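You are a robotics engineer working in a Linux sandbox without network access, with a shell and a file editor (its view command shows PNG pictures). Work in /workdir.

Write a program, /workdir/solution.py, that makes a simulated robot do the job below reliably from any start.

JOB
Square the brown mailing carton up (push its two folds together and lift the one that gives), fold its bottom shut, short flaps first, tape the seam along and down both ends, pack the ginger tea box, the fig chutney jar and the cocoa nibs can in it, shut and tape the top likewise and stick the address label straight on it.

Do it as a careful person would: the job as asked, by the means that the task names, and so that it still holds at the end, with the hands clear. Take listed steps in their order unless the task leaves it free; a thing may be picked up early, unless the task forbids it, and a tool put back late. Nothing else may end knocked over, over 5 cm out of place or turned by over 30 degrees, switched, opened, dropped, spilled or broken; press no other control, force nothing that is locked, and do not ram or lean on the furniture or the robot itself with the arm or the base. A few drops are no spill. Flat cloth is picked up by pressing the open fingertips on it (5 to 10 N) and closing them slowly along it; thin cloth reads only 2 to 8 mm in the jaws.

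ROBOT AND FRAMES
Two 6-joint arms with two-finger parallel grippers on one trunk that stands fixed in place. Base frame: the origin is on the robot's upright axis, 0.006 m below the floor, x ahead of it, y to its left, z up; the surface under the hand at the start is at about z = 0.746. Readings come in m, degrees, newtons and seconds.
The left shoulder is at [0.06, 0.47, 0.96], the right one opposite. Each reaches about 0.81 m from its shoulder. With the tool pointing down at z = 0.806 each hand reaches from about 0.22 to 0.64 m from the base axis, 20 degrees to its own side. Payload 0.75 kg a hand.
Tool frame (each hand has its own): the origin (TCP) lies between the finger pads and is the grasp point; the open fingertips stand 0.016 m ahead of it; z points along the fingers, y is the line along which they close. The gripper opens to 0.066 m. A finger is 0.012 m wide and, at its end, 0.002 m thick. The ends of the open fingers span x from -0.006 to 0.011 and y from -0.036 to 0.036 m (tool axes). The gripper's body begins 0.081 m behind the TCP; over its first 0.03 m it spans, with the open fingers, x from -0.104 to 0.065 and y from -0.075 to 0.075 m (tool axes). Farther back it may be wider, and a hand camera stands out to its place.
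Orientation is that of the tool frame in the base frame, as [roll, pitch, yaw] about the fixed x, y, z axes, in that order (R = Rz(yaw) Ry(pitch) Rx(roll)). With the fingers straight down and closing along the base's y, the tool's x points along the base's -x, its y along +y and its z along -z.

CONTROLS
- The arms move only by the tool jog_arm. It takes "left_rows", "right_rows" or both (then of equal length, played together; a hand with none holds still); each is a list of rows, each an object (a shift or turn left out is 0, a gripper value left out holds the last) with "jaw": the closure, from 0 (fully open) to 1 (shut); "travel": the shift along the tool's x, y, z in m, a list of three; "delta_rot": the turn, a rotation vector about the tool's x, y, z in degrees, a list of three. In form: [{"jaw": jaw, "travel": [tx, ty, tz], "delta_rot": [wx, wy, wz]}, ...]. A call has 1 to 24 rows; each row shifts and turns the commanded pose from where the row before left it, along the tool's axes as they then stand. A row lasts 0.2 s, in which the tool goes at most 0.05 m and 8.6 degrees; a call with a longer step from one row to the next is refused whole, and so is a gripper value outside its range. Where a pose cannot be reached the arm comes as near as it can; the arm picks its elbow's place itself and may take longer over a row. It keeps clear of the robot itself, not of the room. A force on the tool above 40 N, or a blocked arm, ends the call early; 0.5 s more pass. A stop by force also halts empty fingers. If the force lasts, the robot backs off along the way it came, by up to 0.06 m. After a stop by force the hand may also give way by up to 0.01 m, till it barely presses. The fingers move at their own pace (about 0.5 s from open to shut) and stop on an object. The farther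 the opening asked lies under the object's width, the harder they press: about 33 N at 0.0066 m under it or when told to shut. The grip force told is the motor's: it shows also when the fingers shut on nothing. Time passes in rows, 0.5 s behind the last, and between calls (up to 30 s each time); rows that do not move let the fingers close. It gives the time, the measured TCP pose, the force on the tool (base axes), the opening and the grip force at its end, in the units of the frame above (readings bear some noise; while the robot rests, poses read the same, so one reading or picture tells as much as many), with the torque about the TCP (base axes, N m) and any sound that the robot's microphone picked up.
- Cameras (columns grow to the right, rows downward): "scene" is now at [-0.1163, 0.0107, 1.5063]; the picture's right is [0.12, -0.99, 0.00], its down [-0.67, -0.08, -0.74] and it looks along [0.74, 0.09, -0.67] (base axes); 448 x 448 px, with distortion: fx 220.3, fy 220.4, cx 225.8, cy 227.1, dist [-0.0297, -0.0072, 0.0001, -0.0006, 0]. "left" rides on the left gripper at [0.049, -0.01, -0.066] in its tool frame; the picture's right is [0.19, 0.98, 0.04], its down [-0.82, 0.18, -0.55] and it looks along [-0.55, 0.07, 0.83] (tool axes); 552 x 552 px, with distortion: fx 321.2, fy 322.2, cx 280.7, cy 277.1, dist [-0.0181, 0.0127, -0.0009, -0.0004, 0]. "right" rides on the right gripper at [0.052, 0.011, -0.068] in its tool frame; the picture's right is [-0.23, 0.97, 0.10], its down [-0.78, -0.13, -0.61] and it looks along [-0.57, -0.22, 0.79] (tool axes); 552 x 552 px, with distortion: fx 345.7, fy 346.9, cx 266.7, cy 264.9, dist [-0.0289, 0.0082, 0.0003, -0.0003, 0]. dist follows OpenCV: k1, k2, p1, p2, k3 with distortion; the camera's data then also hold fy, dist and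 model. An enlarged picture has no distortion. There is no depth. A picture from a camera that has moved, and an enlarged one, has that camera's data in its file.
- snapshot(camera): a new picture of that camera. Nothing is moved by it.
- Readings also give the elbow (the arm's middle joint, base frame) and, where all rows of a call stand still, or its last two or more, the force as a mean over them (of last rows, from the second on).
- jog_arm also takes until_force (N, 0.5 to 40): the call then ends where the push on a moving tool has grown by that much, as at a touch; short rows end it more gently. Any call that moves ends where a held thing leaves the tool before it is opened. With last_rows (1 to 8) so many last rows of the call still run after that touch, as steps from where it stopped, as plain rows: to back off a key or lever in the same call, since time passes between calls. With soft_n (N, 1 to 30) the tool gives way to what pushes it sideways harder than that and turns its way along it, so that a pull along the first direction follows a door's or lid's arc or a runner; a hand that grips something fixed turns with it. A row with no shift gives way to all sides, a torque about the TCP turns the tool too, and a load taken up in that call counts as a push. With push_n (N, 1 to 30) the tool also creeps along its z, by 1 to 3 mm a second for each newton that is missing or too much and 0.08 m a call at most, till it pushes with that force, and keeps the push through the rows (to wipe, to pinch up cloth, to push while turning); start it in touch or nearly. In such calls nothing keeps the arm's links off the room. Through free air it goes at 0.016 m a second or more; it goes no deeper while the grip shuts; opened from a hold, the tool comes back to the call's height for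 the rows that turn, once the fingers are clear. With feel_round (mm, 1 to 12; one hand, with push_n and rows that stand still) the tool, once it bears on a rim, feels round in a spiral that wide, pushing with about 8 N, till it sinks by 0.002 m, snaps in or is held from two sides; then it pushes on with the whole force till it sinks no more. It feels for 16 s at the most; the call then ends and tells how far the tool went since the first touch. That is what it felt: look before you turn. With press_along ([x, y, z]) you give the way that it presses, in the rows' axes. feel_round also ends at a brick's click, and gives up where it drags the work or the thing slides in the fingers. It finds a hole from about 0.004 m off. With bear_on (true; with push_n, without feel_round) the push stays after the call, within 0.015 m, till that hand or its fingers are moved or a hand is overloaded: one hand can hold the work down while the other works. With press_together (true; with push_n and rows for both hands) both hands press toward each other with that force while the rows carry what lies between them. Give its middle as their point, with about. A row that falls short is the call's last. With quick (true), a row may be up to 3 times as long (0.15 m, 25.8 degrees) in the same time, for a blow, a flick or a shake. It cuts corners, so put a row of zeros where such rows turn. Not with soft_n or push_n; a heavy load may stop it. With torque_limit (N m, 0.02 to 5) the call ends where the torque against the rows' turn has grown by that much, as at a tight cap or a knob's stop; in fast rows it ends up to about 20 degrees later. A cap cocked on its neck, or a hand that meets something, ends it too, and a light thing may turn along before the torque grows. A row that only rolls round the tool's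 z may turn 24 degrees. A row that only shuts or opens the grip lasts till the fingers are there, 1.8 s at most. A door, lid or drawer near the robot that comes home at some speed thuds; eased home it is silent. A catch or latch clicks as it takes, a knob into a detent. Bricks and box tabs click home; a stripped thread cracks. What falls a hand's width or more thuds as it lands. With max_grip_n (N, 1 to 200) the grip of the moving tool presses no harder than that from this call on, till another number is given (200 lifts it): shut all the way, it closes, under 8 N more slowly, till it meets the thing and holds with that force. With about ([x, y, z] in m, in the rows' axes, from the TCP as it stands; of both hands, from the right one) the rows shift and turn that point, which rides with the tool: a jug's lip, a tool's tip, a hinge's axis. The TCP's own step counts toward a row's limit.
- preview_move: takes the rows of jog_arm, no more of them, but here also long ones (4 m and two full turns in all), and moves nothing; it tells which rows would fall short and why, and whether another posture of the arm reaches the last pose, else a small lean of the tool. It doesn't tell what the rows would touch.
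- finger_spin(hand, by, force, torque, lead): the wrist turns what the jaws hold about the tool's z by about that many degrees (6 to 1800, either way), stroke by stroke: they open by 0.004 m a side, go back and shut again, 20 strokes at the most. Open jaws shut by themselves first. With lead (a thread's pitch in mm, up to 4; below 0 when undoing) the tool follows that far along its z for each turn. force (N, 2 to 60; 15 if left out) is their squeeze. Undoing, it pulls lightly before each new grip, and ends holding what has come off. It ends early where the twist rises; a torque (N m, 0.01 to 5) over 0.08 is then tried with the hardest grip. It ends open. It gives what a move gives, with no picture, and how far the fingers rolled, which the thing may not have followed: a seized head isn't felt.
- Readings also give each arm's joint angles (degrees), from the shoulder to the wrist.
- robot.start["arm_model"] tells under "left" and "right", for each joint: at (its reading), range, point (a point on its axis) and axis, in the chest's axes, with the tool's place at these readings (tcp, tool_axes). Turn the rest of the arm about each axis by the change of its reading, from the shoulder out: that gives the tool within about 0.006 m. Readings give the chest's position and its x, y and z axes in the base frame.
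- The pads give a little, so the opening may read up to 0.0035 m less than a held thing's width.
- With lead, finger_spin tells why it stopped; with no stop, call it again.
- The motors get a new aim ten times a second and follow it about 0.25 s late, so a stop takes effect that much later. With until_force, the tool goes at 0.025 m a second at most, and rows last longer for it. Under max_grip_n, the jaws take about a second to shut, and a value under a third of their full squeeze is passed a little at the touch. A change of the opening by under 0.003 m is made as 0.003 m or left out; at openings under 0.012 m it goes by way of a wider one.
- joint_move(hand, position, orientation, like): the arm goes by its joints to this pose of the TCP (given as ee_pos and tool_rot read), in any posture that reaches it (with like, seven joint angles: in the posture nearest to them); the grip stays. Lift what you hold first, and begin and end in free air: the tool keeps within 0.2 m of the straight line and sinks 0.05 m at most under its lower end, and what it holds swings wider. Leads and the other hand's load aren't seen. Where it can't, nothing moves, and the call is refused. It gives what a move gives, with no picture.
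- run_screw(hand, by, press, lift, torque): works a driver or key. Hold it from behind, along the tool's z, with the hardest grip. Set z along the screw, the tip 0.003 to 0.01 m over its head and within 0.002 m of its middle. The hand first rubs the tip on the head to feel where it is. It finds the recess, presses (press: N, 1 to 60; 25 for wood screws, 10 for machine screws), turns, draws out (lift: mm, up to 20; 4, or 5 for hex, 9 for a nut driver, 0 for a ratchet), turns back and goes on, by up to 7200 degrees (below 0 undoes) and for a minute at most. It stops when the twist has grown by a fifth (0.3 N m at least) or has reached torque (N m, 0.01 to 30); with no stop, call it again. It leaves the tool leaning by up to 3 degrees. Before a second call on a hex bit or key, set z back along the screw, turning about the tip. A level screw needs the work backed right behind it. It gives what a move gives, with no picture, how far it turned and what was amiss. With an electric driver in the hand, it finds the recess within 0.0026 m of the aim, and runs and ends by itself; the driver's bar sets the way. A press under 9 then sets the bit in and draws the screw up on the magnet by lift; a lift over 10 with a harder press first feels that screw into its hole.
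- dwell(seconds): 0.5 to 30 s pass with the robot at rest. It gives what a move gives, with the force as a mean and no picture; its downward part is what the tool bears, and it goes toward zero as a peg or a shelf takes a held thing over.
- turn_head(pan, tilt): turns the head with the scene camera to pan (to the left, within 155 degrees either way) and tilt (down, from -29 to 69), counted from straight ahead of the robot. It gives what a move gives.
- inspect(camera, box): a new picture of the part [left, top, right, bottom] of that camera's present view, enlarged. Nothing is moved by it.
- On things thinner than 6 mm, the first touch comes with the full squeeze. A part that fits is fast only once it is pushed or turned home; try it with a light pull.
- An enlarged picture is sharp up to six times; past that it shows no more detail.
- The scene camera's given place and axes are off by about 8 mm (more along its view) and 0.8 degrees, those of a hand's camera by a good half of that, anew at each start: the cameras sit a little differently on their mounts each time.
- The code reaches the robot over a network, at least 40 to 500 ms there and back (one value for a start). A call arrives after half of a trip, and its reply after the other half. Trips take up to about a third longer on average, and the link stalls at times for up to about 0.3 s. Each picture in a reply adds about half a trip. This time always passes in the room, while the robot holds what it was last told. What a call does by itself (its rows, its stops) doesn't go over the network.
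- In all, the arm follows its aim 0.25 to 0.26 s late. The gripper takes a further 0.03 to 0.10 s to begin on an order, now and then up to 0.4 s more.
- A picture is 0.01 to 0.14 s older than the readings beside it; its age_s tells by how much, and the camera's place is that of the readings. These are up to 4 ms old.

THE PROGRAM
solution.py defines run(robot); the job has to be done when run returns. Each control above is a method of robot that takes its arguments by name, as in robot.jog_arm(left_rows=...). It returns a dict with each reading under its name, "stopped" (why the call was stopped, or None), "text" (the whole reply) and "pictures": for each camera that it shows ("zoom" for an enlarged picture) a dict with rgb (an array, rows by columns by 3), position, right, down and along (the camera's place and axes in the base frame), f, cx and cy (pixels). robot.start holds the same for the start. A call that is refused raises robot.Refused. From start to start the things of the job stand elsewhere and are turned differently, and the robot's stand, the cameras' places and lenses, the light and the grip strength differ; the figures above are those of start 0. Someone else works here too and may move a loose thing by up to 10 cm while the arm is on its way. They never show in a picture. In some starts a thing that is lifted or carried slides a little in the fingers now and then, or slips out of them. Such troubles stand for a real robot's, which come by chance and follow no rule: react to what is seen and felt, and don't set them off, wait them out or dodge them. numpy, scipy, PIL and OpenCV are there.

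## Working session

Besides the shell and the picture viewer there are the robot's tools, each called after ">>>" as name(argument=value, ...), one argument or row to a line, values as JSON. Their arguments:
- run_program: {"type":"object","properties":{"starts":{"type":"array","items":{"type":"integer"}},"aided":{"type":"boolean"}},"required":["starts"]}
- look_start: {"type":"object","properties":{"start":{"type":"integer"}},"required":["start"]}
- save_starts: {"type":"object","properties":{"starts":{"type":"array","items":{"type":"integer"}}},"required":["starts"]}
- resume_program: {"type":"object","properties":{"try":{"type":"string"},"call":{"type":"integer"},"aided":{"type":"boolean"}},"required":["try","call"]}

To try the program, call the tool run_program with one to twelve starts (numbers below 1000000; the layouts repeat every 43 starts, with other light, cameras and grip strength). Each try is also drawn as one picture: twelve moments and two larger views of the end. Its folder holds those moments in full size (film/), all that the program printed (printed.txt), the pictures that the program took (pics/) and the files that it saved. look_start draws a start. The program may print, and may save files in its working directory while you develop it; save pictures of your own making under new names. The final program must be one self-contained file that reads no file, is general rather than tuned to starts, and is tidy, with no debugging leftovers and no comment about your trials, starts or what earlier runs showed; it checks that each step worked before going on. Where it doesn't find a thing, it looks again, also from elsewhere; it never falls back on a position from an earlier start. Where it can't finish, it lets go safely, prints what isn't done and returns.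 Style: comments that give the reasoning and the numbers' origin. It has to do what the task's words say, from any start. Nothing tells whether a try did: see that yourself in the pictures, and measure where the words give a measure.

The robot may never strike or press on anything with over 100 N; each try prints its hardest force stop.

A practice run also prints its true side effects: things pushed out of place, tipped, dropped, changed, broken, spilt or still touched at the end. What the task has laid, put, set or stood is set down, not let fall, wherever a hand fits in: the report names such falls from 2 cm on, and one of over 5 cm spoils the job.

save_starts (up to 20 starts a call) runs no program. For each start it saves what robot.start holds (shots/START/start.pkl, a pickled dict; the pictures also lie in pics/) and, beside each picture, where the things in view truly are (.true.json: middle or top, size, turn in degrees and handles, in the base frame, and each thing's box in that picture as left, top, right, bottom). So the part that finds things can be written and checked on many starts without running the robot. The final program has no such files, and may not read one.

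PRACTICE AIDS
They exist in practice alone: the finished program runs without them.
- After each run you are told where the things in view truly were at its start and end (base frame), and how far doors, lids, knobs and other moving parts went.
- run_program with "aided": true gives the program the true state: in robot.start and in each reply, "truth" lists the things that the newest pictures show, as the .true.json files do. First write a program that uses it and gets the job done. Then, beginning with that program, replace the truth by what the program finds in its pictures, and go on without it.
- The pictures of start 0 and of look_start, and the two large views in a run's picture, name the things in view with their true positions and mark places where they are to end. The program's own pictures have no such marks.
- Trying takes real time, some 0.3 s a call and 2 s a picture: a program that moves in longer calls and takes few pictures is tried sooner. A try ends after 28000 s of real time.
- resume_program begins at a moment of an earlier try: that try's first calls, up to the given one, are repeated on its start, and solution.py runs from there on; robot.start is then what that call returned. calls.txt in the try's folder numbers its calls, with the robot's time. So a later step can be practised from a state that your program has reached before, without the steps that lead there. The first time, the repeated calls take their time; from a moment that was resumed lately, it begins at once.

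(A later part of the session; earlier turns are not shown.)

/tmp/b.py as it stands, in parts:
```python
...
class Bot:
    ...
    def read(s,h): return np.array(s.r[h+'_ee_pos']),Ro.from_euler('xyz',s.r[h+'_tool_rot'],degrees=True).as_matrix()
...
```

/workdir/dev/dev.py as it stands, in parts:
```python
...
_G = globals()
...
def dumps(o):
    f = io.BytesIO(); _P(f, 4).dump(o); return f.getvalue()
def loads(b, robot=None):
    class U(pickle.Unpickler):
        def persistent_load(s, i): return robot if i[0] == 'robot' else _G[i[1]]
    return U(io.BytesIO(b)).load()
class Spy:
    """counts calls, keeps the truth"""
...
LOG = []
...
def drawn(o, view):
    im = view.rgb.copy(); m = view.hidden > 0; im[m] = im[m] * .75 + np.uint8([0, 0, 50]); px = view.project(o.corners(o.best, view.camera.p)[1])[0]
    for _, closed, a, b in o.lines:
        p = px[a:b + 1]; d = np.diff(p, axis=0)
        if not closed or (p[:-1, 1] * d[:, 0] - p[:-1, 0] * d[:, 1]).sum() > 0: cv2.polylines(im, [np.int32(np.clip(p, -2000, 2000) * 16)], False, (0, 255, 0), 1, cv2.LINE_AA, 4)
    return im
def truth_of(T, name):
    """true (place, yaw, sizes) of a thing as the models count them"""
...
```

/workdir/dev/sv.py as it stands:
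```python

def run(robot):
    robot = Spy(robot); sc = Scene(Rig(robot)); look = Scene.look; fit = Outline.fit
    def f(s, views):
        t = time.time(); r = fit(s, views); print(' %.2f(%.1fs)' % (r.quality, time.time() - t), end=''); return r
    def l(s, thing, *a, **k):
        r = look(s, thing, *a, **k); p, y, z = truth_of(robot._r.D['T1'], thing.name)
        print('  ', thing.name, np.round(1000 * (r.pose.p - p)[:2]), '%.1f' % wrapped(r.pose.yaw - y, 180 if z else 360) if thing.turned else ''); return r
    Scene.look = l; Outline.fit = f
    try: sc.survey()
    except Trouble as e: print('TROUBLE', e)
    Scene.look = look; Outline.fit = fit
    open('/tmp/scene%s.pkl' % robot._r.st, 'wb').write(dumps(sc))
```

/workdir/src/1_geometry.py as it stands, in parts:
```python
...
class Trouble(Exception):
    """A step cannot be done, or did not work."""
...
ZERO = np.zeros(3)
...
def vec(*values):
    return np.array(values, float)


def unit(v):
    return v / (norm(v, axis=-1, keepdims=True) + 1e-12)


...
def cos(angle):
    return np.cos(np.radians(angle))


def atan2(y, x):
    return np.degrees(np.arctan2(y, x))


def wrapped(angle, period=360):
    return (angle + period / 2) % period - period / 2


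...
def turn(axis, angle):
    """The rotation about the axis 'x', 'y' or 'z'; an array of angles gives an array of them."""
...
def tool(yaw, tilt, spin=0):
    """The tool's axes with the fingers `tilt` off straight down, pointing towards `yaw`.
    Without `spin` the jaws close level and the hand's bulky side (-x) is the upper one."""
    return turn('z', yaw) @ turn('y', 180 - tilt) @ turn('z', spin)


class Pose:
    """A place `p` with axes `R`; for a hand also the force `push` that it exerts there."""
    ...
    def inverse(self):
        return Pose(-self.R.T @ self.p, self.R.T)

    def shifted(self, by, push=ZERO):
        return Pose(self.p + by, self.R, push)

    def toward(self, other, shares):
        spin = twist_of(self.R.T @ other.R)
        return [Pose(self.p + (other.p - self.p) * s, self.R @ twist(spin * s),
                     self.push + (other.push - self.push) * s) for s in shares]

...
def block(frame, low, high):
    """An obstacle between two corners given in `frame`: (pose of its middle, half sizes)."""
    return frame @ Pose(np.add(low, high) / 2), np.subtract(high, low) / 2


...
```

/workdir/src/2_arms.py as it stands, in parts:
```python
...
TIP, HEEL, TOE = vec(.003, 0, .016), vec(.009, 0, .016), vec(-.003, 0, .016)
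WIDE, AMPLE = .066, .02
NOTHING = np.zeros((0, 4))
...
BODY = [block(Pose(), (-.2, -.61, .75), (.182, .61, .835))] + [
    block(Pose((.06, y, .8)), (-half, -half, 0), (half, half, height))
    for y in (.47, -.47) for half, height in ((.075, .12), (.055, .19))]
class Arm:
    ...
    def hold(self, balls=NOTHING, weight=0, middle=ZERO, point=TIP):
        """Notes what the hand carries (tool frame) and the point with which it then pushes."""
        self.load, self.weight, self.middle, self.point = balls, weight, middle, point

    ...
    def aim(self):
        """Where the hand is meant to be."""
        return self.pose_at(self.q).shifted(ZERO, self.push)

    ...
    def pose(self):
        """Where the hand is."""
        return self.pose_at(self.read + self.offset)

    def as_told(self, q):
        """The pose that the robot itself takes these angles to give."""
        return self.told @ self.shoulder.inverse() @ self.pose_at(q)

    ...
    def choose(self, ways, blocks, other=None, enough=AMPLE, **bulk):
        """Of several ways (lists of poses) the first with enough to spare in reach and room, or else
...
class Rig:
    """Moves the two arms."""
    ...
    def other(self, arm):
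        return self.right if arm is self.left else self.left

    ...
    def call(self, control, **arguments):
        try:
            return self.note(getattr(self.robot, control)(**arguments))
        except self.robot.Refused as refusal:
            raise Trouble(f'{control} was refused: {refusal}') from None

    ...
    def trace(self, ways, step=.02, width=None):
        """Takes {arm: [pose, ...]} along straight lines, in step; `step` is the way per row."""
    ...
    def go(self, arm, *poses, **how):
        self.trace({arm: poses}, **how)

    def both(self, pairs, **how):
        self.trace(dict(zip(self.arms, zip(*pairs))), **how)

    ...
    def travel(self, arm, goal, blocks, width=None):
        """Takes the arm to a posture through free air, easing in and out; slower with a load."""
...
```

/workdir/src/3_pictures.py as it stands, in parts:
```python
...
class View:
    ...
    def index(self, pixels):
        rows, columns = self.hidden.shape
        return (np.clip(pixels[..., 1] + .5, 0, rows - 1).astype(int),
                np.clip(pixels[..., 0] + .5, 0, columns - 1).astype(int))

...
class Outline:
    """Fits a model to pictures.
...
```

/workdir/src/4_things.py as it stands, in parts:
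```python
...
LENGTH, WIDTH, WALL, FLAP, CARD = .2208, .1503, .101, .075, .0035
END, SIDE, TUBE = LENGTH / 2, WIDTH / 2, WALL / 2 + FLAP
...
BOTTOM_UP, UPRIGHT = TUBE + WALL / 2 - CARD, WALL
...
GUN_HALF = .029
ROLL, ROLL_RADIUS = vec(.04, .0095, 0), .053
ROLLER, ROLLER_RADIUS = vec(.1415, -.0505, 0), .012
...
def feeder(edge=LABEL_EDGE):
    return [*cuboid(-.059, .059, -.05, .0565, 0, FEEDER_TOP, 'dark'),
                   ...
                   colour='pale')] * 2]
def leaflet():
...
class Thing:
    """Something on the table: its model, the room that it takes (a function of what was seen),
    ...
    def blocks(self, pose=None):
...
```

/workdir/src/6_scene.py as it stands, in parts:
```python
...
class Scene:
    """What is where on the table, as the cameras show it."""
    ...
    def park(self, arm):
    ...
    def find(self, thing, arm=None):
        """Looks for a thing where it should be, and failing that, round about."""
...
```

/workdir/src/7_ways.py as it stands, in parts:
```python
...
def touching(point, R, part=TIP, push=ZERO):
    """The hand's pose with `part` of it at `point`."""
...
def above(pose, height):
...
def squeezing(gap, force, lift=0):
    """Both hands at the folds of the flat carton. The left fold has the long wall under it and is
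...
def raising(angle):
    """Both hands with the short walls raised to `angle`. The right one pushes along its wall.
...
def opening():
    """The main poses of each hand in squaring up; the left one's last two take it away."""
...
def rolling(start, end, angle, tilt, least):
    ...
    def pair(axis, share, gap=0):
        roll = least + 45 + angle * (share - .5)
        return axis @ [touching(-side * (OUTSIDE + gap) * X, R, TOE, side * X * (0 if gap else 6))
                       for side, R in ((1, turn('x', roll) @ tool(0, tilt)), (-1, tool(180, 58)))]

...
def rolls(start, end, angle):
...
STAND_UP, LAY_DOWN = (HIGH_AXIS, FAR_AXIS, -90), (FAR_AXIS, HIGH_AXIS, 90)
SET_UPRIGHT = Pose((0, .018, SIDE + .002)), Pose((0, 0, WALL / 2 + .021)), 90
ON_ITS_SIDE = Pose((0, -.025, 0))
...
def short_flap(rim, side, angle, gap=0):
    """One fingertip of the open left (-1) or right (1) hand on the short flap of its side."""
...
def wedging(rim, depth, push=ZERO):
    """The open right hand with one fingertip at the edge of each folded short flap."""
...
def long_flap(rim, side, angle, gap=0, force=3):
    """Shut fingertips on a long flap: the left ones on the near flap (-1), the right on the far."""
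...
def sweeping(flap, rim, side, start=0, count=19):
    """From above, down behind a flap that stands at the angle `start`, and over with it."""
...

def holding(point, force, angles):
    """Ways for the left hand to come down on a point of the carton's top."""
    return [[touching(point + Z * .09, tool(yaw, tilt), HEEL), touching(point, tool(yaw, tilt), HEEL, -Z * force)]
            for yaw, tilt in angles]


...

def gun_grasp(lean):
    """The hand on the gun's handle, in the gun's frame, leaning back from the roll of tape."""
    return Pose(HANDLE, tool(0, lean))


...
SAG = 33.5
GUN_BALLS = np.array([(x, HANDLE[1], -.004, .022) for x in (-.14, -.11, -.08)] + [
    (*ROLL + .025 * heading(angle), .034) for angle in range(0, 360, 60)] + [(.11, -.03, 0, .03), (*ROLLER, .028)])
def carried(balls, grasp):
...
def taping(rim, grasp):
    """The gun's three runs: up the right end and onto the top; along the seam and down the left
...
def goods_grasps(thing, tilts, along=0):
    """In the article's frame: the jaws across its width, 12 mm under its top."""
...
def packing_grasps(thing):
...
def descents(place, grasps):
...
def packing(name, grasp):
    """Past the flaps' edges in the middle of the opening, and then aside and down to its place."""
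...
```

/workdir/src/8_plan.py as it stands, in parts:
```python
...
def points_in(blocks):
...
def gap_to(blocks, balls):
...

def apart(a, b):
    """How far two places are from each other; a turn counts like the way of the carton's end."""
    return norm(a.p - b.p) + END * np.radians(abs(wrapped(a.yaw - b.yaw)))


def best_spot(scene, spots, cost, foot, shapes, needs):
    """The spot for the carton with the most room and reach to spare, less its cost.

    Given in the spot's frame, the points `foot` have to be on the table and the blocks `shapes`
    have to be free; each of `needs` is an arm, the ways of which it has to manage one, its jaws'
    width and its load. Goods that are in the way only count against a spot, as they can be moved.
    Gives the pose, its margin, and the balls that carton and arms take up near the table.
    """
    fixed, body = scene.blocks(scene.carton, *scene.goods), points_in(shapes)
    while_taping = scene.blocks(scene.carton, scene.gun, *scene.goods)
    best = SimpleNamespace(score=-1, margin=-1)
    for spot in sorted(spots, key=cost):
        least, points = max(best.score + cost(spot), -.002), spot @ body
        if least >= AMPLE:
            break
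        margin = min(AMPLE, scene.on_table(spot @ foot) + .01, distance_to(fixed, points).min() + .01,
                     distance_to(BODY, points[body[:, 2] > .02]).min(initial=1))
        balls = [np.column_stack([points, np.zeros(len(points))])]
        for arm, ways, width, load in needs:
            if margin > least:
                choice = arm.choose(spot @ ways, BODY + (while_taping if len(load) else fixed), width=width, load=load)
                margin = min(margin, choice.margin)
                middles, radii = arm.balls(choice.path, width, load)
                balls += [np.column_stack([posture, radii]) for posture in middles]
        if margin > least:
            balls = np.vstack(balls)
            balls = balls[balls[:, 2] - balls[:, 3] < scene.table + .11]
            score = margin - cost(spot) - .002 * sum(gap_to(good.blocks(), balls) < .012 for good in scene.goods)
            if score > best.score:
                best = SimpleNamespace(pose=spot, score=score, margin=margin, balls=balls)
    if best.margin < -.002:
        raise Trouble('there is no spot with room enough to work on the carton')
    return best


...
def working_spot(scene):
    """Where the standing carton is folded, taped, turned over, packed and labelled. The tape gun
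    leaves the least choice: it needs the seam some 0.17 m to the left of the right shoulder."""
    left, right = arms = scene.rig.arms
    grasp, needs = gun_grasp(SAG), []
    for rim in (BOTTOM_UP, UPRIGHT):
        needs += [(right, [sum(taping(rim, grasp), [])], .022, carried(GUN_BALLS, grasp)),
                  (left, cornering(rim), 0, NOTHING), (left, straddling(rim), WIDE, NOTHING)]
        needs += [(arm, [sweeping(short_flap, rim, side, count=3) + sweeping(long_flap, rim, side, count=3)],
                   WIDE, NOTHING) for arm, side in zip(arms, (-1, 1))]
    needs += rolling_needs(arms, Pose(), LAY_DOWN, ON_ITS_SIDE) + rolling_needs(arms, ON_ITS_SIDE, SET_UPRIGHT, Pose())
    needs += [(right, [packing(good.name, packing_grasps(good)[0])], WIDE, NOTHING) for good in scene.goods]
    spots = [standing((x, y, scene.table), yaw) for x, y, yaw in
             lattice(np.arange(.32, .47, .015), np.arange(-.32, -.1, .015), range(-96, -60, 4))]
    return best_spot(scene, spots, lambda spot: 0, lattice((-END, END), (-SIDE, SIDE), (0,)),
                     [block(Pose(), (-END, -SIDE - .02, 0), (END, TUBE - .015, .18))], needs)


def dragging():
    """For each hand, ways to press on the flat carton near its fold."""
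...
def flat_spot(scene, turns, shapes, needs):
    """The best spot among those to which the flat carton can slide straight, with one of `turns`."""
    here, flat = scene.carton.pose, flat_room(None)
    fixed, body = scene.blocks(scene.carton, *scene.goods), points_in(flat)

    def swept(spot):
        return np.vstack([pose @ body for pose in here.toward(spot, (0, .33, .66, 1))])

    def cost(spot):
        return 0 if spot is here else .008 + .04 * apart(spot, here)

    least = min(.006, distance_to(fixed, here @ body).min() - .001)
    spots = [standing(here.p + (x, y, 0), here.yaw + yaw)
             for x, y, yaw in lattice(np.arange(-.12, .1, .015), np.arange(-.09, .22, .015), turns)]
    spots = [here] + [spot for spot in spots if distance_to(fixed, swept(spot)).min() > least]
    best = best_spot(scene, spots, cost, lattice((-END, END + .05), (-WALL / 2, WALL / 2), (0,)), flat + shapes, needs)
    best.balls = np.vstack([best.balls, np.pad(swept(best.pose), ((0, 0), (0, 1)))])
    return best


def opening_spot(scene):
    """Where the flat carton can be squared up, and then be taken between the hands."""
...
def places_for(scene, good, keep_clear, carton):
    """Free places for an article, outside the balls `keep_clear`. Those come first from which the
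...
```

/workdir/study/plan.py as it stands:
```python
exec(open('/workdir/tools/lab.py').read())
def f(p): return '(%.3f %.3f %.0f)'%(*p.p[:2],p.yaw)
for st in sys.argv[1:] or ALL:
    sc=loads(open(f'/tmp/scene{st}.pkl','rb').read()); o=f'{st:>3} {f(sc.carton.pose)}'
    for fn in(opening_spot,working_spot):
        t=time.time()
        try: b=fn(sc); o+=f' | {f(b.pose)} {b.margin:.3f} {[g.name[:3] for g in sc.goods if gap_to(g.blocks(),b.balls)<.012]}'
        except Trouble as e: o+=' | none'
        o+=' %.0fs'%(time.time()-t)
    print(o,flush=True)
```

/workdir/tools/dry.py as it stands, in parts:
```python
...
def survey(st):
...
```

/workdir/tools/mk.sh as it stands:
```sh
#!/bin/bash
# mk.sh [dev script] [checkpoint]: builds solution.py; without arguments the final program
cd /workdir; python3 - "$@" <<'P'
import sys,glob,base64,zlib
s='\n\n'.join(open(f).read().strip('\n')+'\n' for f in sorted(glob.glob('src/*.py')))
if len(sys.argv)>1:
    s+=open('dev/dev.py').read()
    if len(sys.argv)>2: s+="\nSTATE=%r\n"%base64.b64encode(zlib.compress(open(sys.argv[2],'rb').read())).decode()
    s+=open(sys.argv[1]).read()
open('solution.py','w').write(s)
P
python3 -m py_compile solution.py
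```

```bash
cd /workdir && python3 - <<'E'
s=open('src/7_ways.py').read()
a=s.index('def holding'); b=s.index('def gun_grasp')
s=s[:a]+'''def holding(point, start, force, angles):
    """Ways for the left hand to come down on a point of the carton's top."""
    return [[touching(point + start, tool(*hand), HEEL), touching(point, tool(*hand), HEEL, -Z * force)]
            for hand in angles]


def straddling(rim):
    """An open fingertip on each long flap, leaning away from the tape gun."""
    return holding(vec(-.06, 0, rim + 2 * CARD), Z * .09, 12, ((0, 60), (-15, 60), (0, 48), (-25, 55), (15, 60)))


def cornering(rim):
    """Shut fingertips on the far left corner, beside the tape gun's path."""
    return holding(vec(-.09, .062, rim + 2 * CARD), (-.015, 0, .04), 10, ((-34, 70, -50), (-28, 70, -48)))


'''+s[b:]
s=s.replace("tool(180, 58)","tool(180, 50)")
open('src/7_ways.py','w').write(s)

s=open('src/8_plan.py').read()
s=s.replace("def best_spot(scene, spots, cost, foot, shapes, needs):","def best_spot(scene, spots, cost, foot, shapes, needs, enough):")
s=s.replace("""    fixed, body = scene.blocks(scene.carton, *scene.goods), points_in(shapes)
    while_taping = scene.blocks(scene.carton, scene.gun, *scene.goods)
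""","""    loose = {scene.gun: .008, **{good: .0015 for good in scene.goods}}
    fixed, body = scene.blocks(scene.carton, *loose), points_in(shapes)
""")
s=s.replace("BODY + (while_taping if len(load) else fixed), width=width","BODY + fixed, enough=enough, width=width")
s=s.replace("if least >= AMPLE:","if least >= enough:").replace("margin = min(AMPLE, scene","margin = min(enough, scene")
s=s.replace(".002 * sum(gap_to(good.blocks(), balls) < .012 for good in scene.goods)","sum(bother for thing, bother in loose.items() if in_way(thing, balls))")
s=s.replace("Goods that are in the way only","Loose things in the way only")
s=s.replace('''def apart(a, b):''','''def in_way(thing, balls):
    return gap_to(thing.blocks(), balls) < .008


def apart(a, b):''')
s=s.replace("(END, TUBE - .015, .18))], needs)","(END, TUBE - .015, .18))], needs, AMPLE)")
s=s.replace("fixed, body = scene.blocks(scene.carton, *scene.goods), points_in(flat)","fixed, body = scene.feeder.blocks() + scene.leaflet.blocks(), points_in(flat)")
s=s.replace("flat + shapes, needs)","flat + shapes, needs, .013)").replace(".008 + .04 * apart",".005 + .03 * apart")
open('src/8_plan.py','w').write(s)
E
sed -i 's/for g in sc.goods if gap_to(g.blocks(),b.balls)<.012/for g in sc.goods+[sc.gun] if in_way(g,b.balls)/' study/plan.py
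tools/mk.sh dev/sv.py; export OMP_NUM_THREADS=1; (python3 study/plan.py 16 2 43 44 89 90 91 >/tmp/o1 2>&1 & python3 study/plan.py 92 93 51 9 96 97 55 > /tmp/o2 2>&1; wait); cat /tmp/o1 /tmp/o2
```

```text
 16 (0.442 -0.133 -101) | (0.412 -0.103 -83) 0.013 ['gin', 'fig'] 2s | (0.365 -0.215 -76) 0.018 ['gin'] 3s
  2 (0.311 -0.290 -89) | (0.341 -0.215 -83) 0.013 ['gin', 'coc', 'fig'] 1s | (0.320 -0.230 -84) 0.010 ['gin', 'coc', 'fig'] 3s
 43 (0.483 -0.116 -112) | (0.363 -0.056 -97) 0.013 ['gin', 'fig'] 3s | (0.395 -0.200 -72) 0.008 [] 2s
 44 (0.408 -0.270 -90) | (0.378 -0.195 -76) 0.013 ['gin', 'fig', 'tap'] 2s | (0.335 -0.230 -80) 0.011 ['gin', 'fig'] 3s
 89 (0.405 -0.128 -84) | (0.405 -0.128 -84) 0.013 ['fig', 'tap'] 2s | (0.365 -0.215 -76) 0.017 [] 3s
 90 (0.483 -0.216 -104) | (0.468 -0.126 -83) 0.013 ['gin', 'fig'] 3s | (0.395 -0.185 -72) 0.010 ['gin'] 2s
 91 (0.366 -0.338 -85) | (0.351 -0.233 -83) 0.013 ['gin', 'coc', 'fig', 'tap'] 2s | (0.365 -0.185 -72) 0.010 ['gin', 'coc', 'fig'] 4s
 92 (0.377 -0.268 -116) | (0.332 -0.238 -90) 0.013 ['gin', 'fig'] 1s | (0.365 -0.185 -72) 0.009 ['gin', 'coc', 'fig'] 4s
 93 (0.355 -0.227 -99) | (0.385 -0.197 -90) 0.013 ['coc', 'fig'] 2s | (0.335 -0.230 -80) 0.014 ['gin', 'fig'] 3s
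 51 (0.431 -0.285 -87) | (0.356 -0.195 -90) 0.013 ['gin', 'fig'] 2s | (0.365 -0.200 -76) 0.012 ['gin'] 2s
  9 (0.481 -0.202 -89) | (0.391 -0.202 -90) 0.013 ['gin', 'fig'] 2s | (0.365 -0.215 -76) 0.019 ['gin', 'coc', 'fig'] 3s
 96 (0.461 -0.215 -102) | (0.386 -0.140 -76) 0.013 ['gin', 'coc', 'fig'] 2s | (0.365 -0.215 -76) 0.018 ['gin', 'fig'] 3s
 97 (0.439 -0.245 -73) | (0.364 -0.230 -76) 0.013 ['fig', 'tap'] 1s | (0.365 -0.200 -76) 0.010 ['gin', 'coc', 'fig'] 4s
 55 (0.369 -0.316 -117) | (0.324 -0.241 -90) 0.012 ['gin', 'fig'] 2s | (0.380 -0.185 -72) 0.017 ['gin', 'coc', 'fig'] 4s
```

```bash
cd /workdir && sed -i 's/scene.gun: .008/scene.gun: .014/' src/8_plan.py && cat > src/9_job.py <<'E'
# ----------------------------------------------------------------------------------- the job

class Job:
    """The steps, each with its check."""

    def __init__(self, robot):
        self.rig = Rig(robot)
        self.scene = Scene(self.rig)
        self.left, self.right = self.rig.arms
        self.work = self.gun_home = self.grasp = self.lean = None

    def enter(self, arm, ways, width=None, touched=()):
        """Chooses one of the ways, which may touch the things `touched`, and goes to its start."""
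        choice = arm.choose(ways, BODY + self.scene.blocks(*touched), width=width)
        if choice.margin < -.004:
            raise Trouble(f'the {arm.side} hand has no room or no reach for its way')
        self.scene.travel(arm, choice.path[0], width)
        return choice.way

    def enter_carton(self, arm, ways, width=None):
        return self.enter(arm, self.scene.carton.pose @ ways, width, [self.scene.carton])

    def hover(self, arm, thing, grasps):
        """Goes over a thing and has another look, as someone may have moved it meanwhile.
        Gives the grasp that it has chosen."""
        for _ in range(4):
            planned = thing.pose
            way = self.enter(arm, descents(planned, grasps), WIDE, [thing])
            self.scene.find(thing, arm)
            if apart(planned, thing.pose) < .02:
                return planned.inverse() @ way[-1]
        raise Trouble(f'the {thing.name} does not stay in one place')

    def pick(self, arm, good, grasps):
        grasp = self.hover(arm, good, grasps)
        hand = good.pose @ grasp
        self.rig.go(arm, above(hand, .04), hand, step=.012)
        self.rig.jaws(arm, 0, 12)
        if abs(arm.width - good.seen.width) > .009:
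            raise Trouble(f'the jaws did not close on the {good.name}')
        half = good.blocks()[0][1]
        balls = np.array([(x, 0, z, half[1]) for x in (half[1] - half[0], half[0] - half[1]) for z in (.02, .04)])
        arm.hold(carried(balls, grasp), 1)
        self.rig.go(arm, above(hand, .1), step=.015)
        return grasp

    def release(self, arm, gap):
        self.rig.jaws(arm, arm.width + gap)
        arm.hold()

    def bring(self, good, places):
        """Sets an article down at the first of `places` that a hand can take it to."""
        blocks, plans = BODY + self.scene.blocks(good), []
        for arm in self.rig.arms:
            for tilt in (0, 18, 32):
                grasps = goods_grasps(good, [tilt])
                pick = arm.choose(descents(good.pose, grasps), blocks, width=WIDE)
                if pick.margin > 0:
                    ways = [descents(place, grasps[:1])[0] for place in places]
                    put = arm.choose(ways, blocks, enough=.008, width=WIDE)
                    plans.append((min(pick.margin, put.margin, .008) - 1e-5 * ways.index(put.way), arm, grasps))
        if not plans:
            raise Trouble(f'no hand can take the {good.name}')
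        _, arm, grasps = max(plans, key=lambda plan: plan[0])
        self.scene.park(self.rig.other(arm))
        grasp = self.pick(arm, good, grasps)
        put = arm.choose([descents(place, [grasp])[0] for place in places], blocks, enough=.008)
        self.scene.travel(arm, put.path[0], but=[good])
        hand = put.way[1]
        self.rig.go(arm, above(hand, .02), hand.shifted(ZERO, -2 * Z), step=.012)
        self.release(arm, .02)
        good.seen.pose = hand @ grasp.inverse()
        self.rig.go(arm, put.way[0])
        self.scene.find(good, arm)

    def clear(self, balls):
        """Moves the goods that are among the balls."""
        carton = [block(self.work.pose, (-END, -SIDE, 0), (END, SIDE, UPRIGHT + FLAP))]
        for good in sorted(self.scene.goods, key=lambda good: -good.pose.p[1]):
            if in_way(good, balls):
                self.bring(good, places_for(self.scene, good, balls, carton))

    def drag(self, goal, arms):
        here, ways = self.scene.carton.pose, {}
        for arm, options in zip(self.rig.arms, dragging()):
            if arm in arms:
                ways[arm] = here.inverse() @ self.enter_carton(arm, options, 0)[1]
        self.rig.trace({arm: [here @ above(pose, .015), here @ pose] for arm, pose in ways.items()}, .012)
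        pull = 3 * unit(goal.p - here.p) - 6 * Z
        self.rig.trace({arm: [(spot @ pose).shifted(ZERO, pull) for spot in here.toward(goal, (.1, .4, .7, 1))]
                        + [goal @ pose, goal @ above(pose, .09)] for arm, pose in ways.items()}, .012)

    def make_room(self):
        scene = self.scene
        self.work = working_spot(scene)
        for _ in range(4):
            spot = opening_spot(scene)
            self.clear(np.vstack([spot.balls, self.work.balls]))
            if spot.pose is scene.carton.pose:
                return
            self.drag(spot.pose, self.rig.arms)
            scene.carton.seen.pose = spot.pose
            scene.find(scene.carton)

    def lying(self, pose, near):
        return Thing('carton', lying_carton, lying_room, pose, 20, skew=(70, 105), near=(near, near))

    def standing(self, pose, rim, **folds):
        folds = folds or dict.fromkeys(('left', 'right', 'near', 'far'), (-15, 15))
        return Thing('carton', standing_carton, standing_room, pose, 20, rim=(rim, rim), skew=(82, 98), **folds)

    def square_up(self):
        rig, scene = self.rig, self.scene
        ways = [self.enter_carton(arm, [way], WIDE) for arm, way in zip(rig.arms, opening())]
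        frame = scene.carton.pose
        rig.both(frame @ [squeezing(.01, 0)], step=.01)
        rig.both(frame @ [squeezing(0, 8), squeezing(0, 8, .016)], step=.003)
        rig.both(frame @ [raising(angle) for angle in np.linspace(10, 102.5, 38)])
        rig.go(self.left, *ways[0][-2:])
        rig.go(self.right, *[frame @ raising(angle)[1] for angle in np.linspace(105, 134, 12)])
        rig.call('dwell', seconds=4)
        back = [frame @ raising(angle)[1].shifted(X * WIDTH * (cos(125) - cos(134))) for angle in range(125, 80, -5)]
        rig.go(self.right, *back, back[-1].shifted(frame.R @ (.05, 0, .06)))
        scene.carton = self.lying(frame @ Pose(X * .015), -TUBE)
        scene.find(scene.carton)

    def roll(self, roll, result):
        """Takes the carton between the hands, rolls it over and sets it down as the Thing `result`."""
        rig, scene = self.rig, self.scene
        before, after, angle = roll
        seen = scene.carton.seen
        lean = X * cos(seen.skew) * (before.p[2] if scene.carton.model is lying_carton else before.p[1])
        variants = rolls(seen.pose @ before.shifted(lean), result.pose @ after, angle)
        left = self.enter(self.left, [[pair[0] for pair in pairs] for pairs in variants], WIDE, [scene.carton])
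        right = self.enter(self.right, [[pair[1] for pair in variants[0]]], 0, [scene.carton])
        pairs = list(zip(left, right))
        rig.both(pairs[1:2])
        rig.both(pairs[2:3], step=.005)
        rig.both(pairs[3:-3], step=.015)
        rig.both(pairs[-3:-1], step=.007)
        rig.both(pairs[-1:])
        scene.carton = result
        scene.find(result)

    def stand_up(self):
        self.roll(STAND_UP, self.standing(self.work.pose, BOTTOM_UP))

    def lay_down(self):
        self.roll(LAY_DOWN, self.lying(self.work.pose @ ON_ITS_SIDE, -WALL / 2))

    def set_upright(self):
        self.roll(SET_UPRIGHT, self.standing(self.work.pose, UPRIGHT))

    def fold(self):
        rig, scene, left, right = self.rig, self.scene, self.left, self.right
        seen = scene.carton.seen
        frame, rim = seen.pose, seen.rim
        shorts = [sweeping(short_flap, rim, -1, seen.left), sweeping(short_flap, rim, 1, seen.right)]
        near, far = sweeping(long_flap, rim, -1, seen.near), sweeping(long_flap, rim, 1, seen.far)
        self.enter_carton(left, [shorts[0] + near], WIDE)
        self.enter_carton(right, [shorts[1] + far], WIDE)
        rig.both(zip(*frame @ shorts))
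        rig.go(right, *frame @ [wedging(rim, -.001, (-2, 0, -1.5)), wedging(rim, .016, -2.5 * Z)], step=.004)
        off = short_flap(rim, -1, 60, .02)
        rig.go(left, *frame @ [short_flap(rim, -1, 80), off], step=.01)
        rig.go(left, *frame @ [off.shifted((-.04, 0, .06)), *near, long_flap(rim, -1, 90, force=12)], width=0)
        rig.jaws(right, .04)
        rig.go(right, frame @ wedging(rim, -.095))
        rig.go(right, *frame @ far, width=0)
        back = [[long_flap(rim, side, angle) for side in (-1, 1)] for angle in range(90, 29, -10)]
        rig.both(frame @ [*back, [above(back[-1][0], .05).shifted(-.08 * X), above(back[-1][1], .1).shifted(.1 * X)]])
        scene.carton = self.standing(frame, rim, near=(10, 90), far=(10, 90))
        scene.find(scene.carton)

    def gun_way(self, pose):
        """Up from the gun's place, turning about its nose while it sags."""
        nose = Pose((ROLLER[0], 0, -GUN_HALF))
        grasp = gun_grasp(self.lean)
        way = [pose @ Pose(nose @ Pose(R=turn('y', angle)) @ nose.inverse() @ grasp.p, grasp.R)
               for angle in np.linspace(0, SAG - self.lean, 4)]
        return way + [above(way[-1], .06)]

    def take_gun(self):
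        gun, right = self.scene.gun, self.right
        grasp = self.hover(right, gun, [gun_grasp(lean) for lean in (30, 15, 0)])
        self.gun_home = self.gun_home or gun.pose
        self.lean = atan2(grasp.R[0, 2], -grasp.R[2, 2])
        way = self.gun_way(gun.pose)
        self.rig.go(right, above(way[0], .04), way[0], step=.012)
        self.rig.jaws(right, 0)
        if not .017 < right.width < .027:
            raise Trouble('the jaws did not close on the tape gun')
        self.hold_gun(gun_grasp(SAG))
        self.rig.go(right, *way[1:], step=.012)

    def hold_gun(self, grasp):
        self.grasp = grasp
        self.right.hold(carried(GUN_BALLS, grasp), 3.4, grasp.inverse() @ ROLL, grasp.inverse() @ ROLLER)

    def start_tape(self):
        rig, scene, left, right = self.rig, self.scene, self.left, self.right
        frame, rim = scene.carton.pose, scene.carton.seen.rim
        rig.go(left, self.enter_carton(left, straddling(rim), WIDE)[1], step=.008)
        self.enter(right, [frame @ sum(taping(rim, self.grasp), [])], touched=[scene.carton, scene.gun])
        runs = frame @ taping(rim, self.grasp)
        rig.go(right, *runs[0][:2], step=.012)
        rig.go(right, *runs[0][2:], step=.005)
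        rig.go(left, above(left.aim, .04).shifted(frame.R @ (-.04, 0, 0)))
        rig.go(left, self.enter_carton(left, cornering(rim), 0)[1], step=.008)

    def end_tape(self):
        rig, scene, left, right = self.rig, self.scene, self.left, self.right
        frame, rim = scene.carton.pose, scene.carton.seen.rim
        runs = frame @ taping(rim, self.grasp)
        rig.go(right, *runs[1], step=.006)
        rig.go(right, *runs[2], step=.006)
        rig.go(right, right.aim.shifted(frame.R @ (.25, 0, 0)))
        rig.go(left, above(left.aim, .05))
        scene.carton = self.standing(frame, rim, near=(40, 92), far=(40, 92))

    def lay_gun(self):
        gun, right = self.scene.gun, self.right
        way = self.enter(right, [self.gun_way(self.gun_home)[::-1]], touched=[gun])
        self.rig.go(right, *way[1:-1], way[-1].shifted(ZERO, -4 * Z), step=.008)
        self.release(right, WIDE)
        gun.seen.pose = self.gun_home
        self.rig.go(right, above(way[-1], .1))
        self.scene.find(gun, right)
        self.scene.find(self.scene.carton)

    def pack(self):
        rig, scene, right = self.rig, self.scene, self.right
        good = scene.goods[0]
        grasps = packing_grasps(good)
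        if right.choose(descents(good.pose, grasps), BODY + scene.blocks(good), width=WIDE).margin < .002:
            self.bring(good, places_for(scene, good, NOTHING, scene.carton.blocks()))
        scene.park(self.left)
        grasp = self.pick(right, good, grasps)
        grasp = Pose(R=turn('z', -atan2(grasp.R[1, 2], grasp.R[0, 2]))) @ grasp
        way = self.enter(right, [scene.carton.pose @ packing(good.name, grasp)], touched=[good, scene.carton])
        rig.go(right, *way[1:-1], way[-1].shifted(ZERO, -2 * Z), step=.01)
        self.release(right, .008)
        rig.go(right, *way[-2::-1], step=.012)
        scene.goods.remove(good)
        scene.find(scene.carton)
E
cat > dev/go.py <<'E'

STEPS = 'survey make_room square_up stand_up fold take_gun start_tape end_tape lay_gun lay_down set_upright pack pack pack fold take_gun start_tape end_tape lay_gun'.split()
FITS = []
def fp(p): return '(%.3f %.3f %.0f)' % (*p.p[:2], p.yaw)
def carton_truth(robot):
    T = robot.T; c = T['carton']; o = 'true tilt %s yaw %s ' % (c['tilt'], T['inside']['yaw'])
    if 'back wall' in T: o += 'mid %s front %s ' % (np.round((vec(*c['centre']) + T['back wall']['centre']) / 2, 3), c['centre'])
    return o + ' '.join('%s=%.0f' % (''.join(w[0] for w in k.split()), t['now']) for k, t in sorted(T.items()) if 'now' in t and t['n'] >= robot.n - 1)
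def instrument(robot):
    look, fit, enter = Scene.look, Outline.fit, Job.enter
    def f(s, views):
        r = fit(s, views)
        if s.half[0] < .2 and robot.n > 60 and not _G.get('DRY'):
            for i, v in enumerate(views): cv2.imwrite('fit%03d_%d.jpg' % (robot.n, i), drawn(s, v)[..., ::-1]); v.__dict__.pop('edges', 0); v.__dict__.pop('tints', 0)
            FITS.append((robot.n, s.model, s.frame, {k: (m - h, m + h) for k, m, h in zip(s.names, s.middle, s.half)}, views, dict(robot.T)))
        return r
    def l(s, thing, frame, *a, **k):
        r = look(s, thing, frame, *a, **k)
        o = '  %d look %s%s q%.2f %s moved %s %s' % (robot.n, thing.name, '(hand)' * bool(k.get('arm')), r.quality, fp(r.pose), np.round(1000 * (r.pose.p - frame.p)[:2]), ' '.join('%s=%.3g' % (n, getattr(r, n)) for n in thing.sizes))
        try:
            if thing.name == 'carton': o += '\n        ' + carton_truth(robot)
            else: p, y, z = truth_of(robot.T, thing.name); o += ' err %s %.0f %s' % (np.round(1000 * (r.pose.p - p)[:2]), wrapped(r.pose.yaw - y, 180) * bool(thing.turned), z or '')
        except KeyError: pass
        print(o); return r
    def e(s, arm, ways, width=None, touched=()):
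        c = arm.choose(ways, BODY + s.scene.blocks(*touched), width=width); print('  %d enter %s %.3f #%d %s' % (robot.n, arm.side, c.margin, ways.index(c.way), np.round(c.path[0]))); return enter(s, arm, ways, width, touched)
    Scene.look, Outline.fit, Job.enter = l, f, e
    if _G.get('DRY'): dry_patch(robot)
def dry_patch(robot):
    jaws, hover = Rig.jaws, Job.hover; S = {}
    Scene.find = lambda s, thing, arm=None: None
    def h(s, arm, thing, g): S[arm] = getattr(thing.seen, 'width', .022); return hover(s, arm, thing, g)
    def j(s, arm, w, *a): return jaws(s, arm, S.pop(arm, w), *a)
    Job.hover, Rig.jaws = h, j
def run(robot):
    import traceback, zlib
    robot = Spy(robot); first = 0
    if 'STATE' in _G: job, robot.n, robot.T, first = loads(zlib.decompress(base64.b64decode(STATE)), robot)
    else: job = Job(robot)
    if _G.get('DRY'):
        if not first:
            job.scene = loads(open('/tmp/scene%s.pkl' % robot._r.st, 'rb').read(), robot); job.rig = job.scene.rig; job.left, job.right = job.rig.arms; first = 1
        for a in job.rig.arms: robot._r.q[a.side] = a.motors; robot._r.cmd[a.side] = a.as_told(a.motors); robot._r.w[a.side] = a.width
    instrument(robot); Job.survey = lambda s: s.scene.survey()
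    try:
        for k, name in list(enumerate(STEPS))[first:LAST + 1]:
            print('== %d %s n=%d t=%.0f' % (k, name, robot.n, robot.t)); getattr(job, name)()
            open('ck%02d_%d.pkl' % (k + 1, robot.n), 'wb').write(dumps((job, robot.n, robot.T, k + 1)))
        if 'extra' in _G: extra(job, robot)
    except Trouble as e: print('TROUBLE', e, [(f.name, f.lineno) for f in traceback.extract_tb(e.__traceback__)][1:])
    except Exception: print(traceback.format_exc())
    open('fits.pkl', 'wb').write(dumps(FITS)); pickle.dump(LOG, open('log.pkl', 'wb'))
LAST = 99
E
tools/mk.sh dev/go.py; OMP_NUM_THREADS=1 tools/dry.py 16
```

```text
== 1 make_room n=0 t=0
  1 enter left 0.009 #0 [-61.   8. 118.  13.  38. -36.]
  11 enter left 0.020 #2 [-44.  32.  75.   0.  72. -15.]
  20 enter left 0.018 #1 [-47.  50.  57. -26.  46.  48.]
  21 enter right 0.020 #0 [ 25.  18. 107.   0.  55.  36.]
== 2 square_up n=24 t=67
  24 enter left 0.012 #0 [ -47.   36.   84.  158.  -41. -130.]
  26 enter right 0.012 #0 [  -9.   30.  107. -132.  -68.   46.]
== 3 stand_up n=36 t=109
  36 enter left 0.020 #0 [-47.  18. 117.  31. -29.  26.]
  37 enter right 0.020 #0 [   5.   15.  106. -126.  -72.   64.]
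== 4 fold n=44 t=131
  44 enter left 0.020 #0 [-56.  22.  87. -32.  29. -48.]
  46 enter right 0.020 #0 [25.  9. 85.  0. 86. 11.]
== 5 take_gun n=58 t=180
  58 enter right 0.020 #0 [ -9.  -1. 141. -45.  18.  66.]
== 6 start_tape n=62 t=192
  62 enter left 0.020 #0 [-61.  33.  67. -33.  24.  39.]
  64 enter right 0.020 #0 [  29.  -30.  122.  -36.   38. -155.]
  72 enter left 0.020 #1 [-43.  45.  62. -77.  57.  50.]
== 7 end_tape n=74 t=239
== 8 lay_gun n=81 t=268
  81 enter right 0.020 #0 [ -9.   5. 142. 115. -14. -93.]
== 9 lay_down n=88 t=294
  88 enter left 0.020 #1 [-47.  31.  99.  61. -46. -88.]
  90 enter right 0.020 #0 [  -6.   19.   98.   46.   86. -123.]
== 10 set_upright n=97 t=323
  97 enter left 0.020 #1 [-53.  35. 104.  47. -48. -75.]
  98 enter right 0.020 #0 [  -8.   17.  112.   46.   80. -133.]
== 11 pack n=104 t=344
  105 enter left 0.020 #0 [ -37.   -4.  131.    0.   52. -111.]
  115 enter right 0.016 #0 [64. 22. 99.  0. 34. -0.]
  120 enter right 0.020 #0 [ 44.  -2. 110. -17.  52.  42.]
== 12 pack n=124 t=408
  125 enter left 0.020 #2 [-42.  12. 107.   0.  60. -13.]
  137 enter right 0.017 #5 [  62.   39.   65.    8.   92. -154.]
  142 enter right 0.020 #0 [ 39.  -1. 105.   4.  58. -11.]
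== 13 pack n=148 t=491
  149 enter left 0.020 #1 [-53.   4. 119.   0.  57. 144.]
  163 enter right 0.016 #5 [  61.   42.   61.   10.   97. -155.]
  168 enter right 0.020 #0 [  35.   18.   80.   13.   99. -145.]
== 14 fold n=172 t=575
  172 enter left 0.020 #0 [-56.  27.  92. -47.  20. -31.]
  173 enter right 0.020 #0 [25. 12. 96.  0. 73. 11.]
== 15 take_gun n=185 t=621
  185 enter right 0.020 #0 [ -9.  -1. 141. -45.  18.  66.]
== 16 start_tape n=189 t=633
  189 enter left 0.020 #1 [ -56.   42.   66.  118.  -34. -103.]
  191 enter right 0.020 #0 [ 29. -27. 134. 128. -28.  44.]
  198 enter left 0.018 #1 [ -43.   52.   64.   97.  -56. -119.]
== 17 end_tape n=200 t=674
== 18 lay_gun n=207 t=702
  207 enter right 0.020 #0 [ -9.   5. 142. 115. -14. -93.]
== dry 16: 213 calls, 0 pics, sim 722 s, cpu 14 s
```

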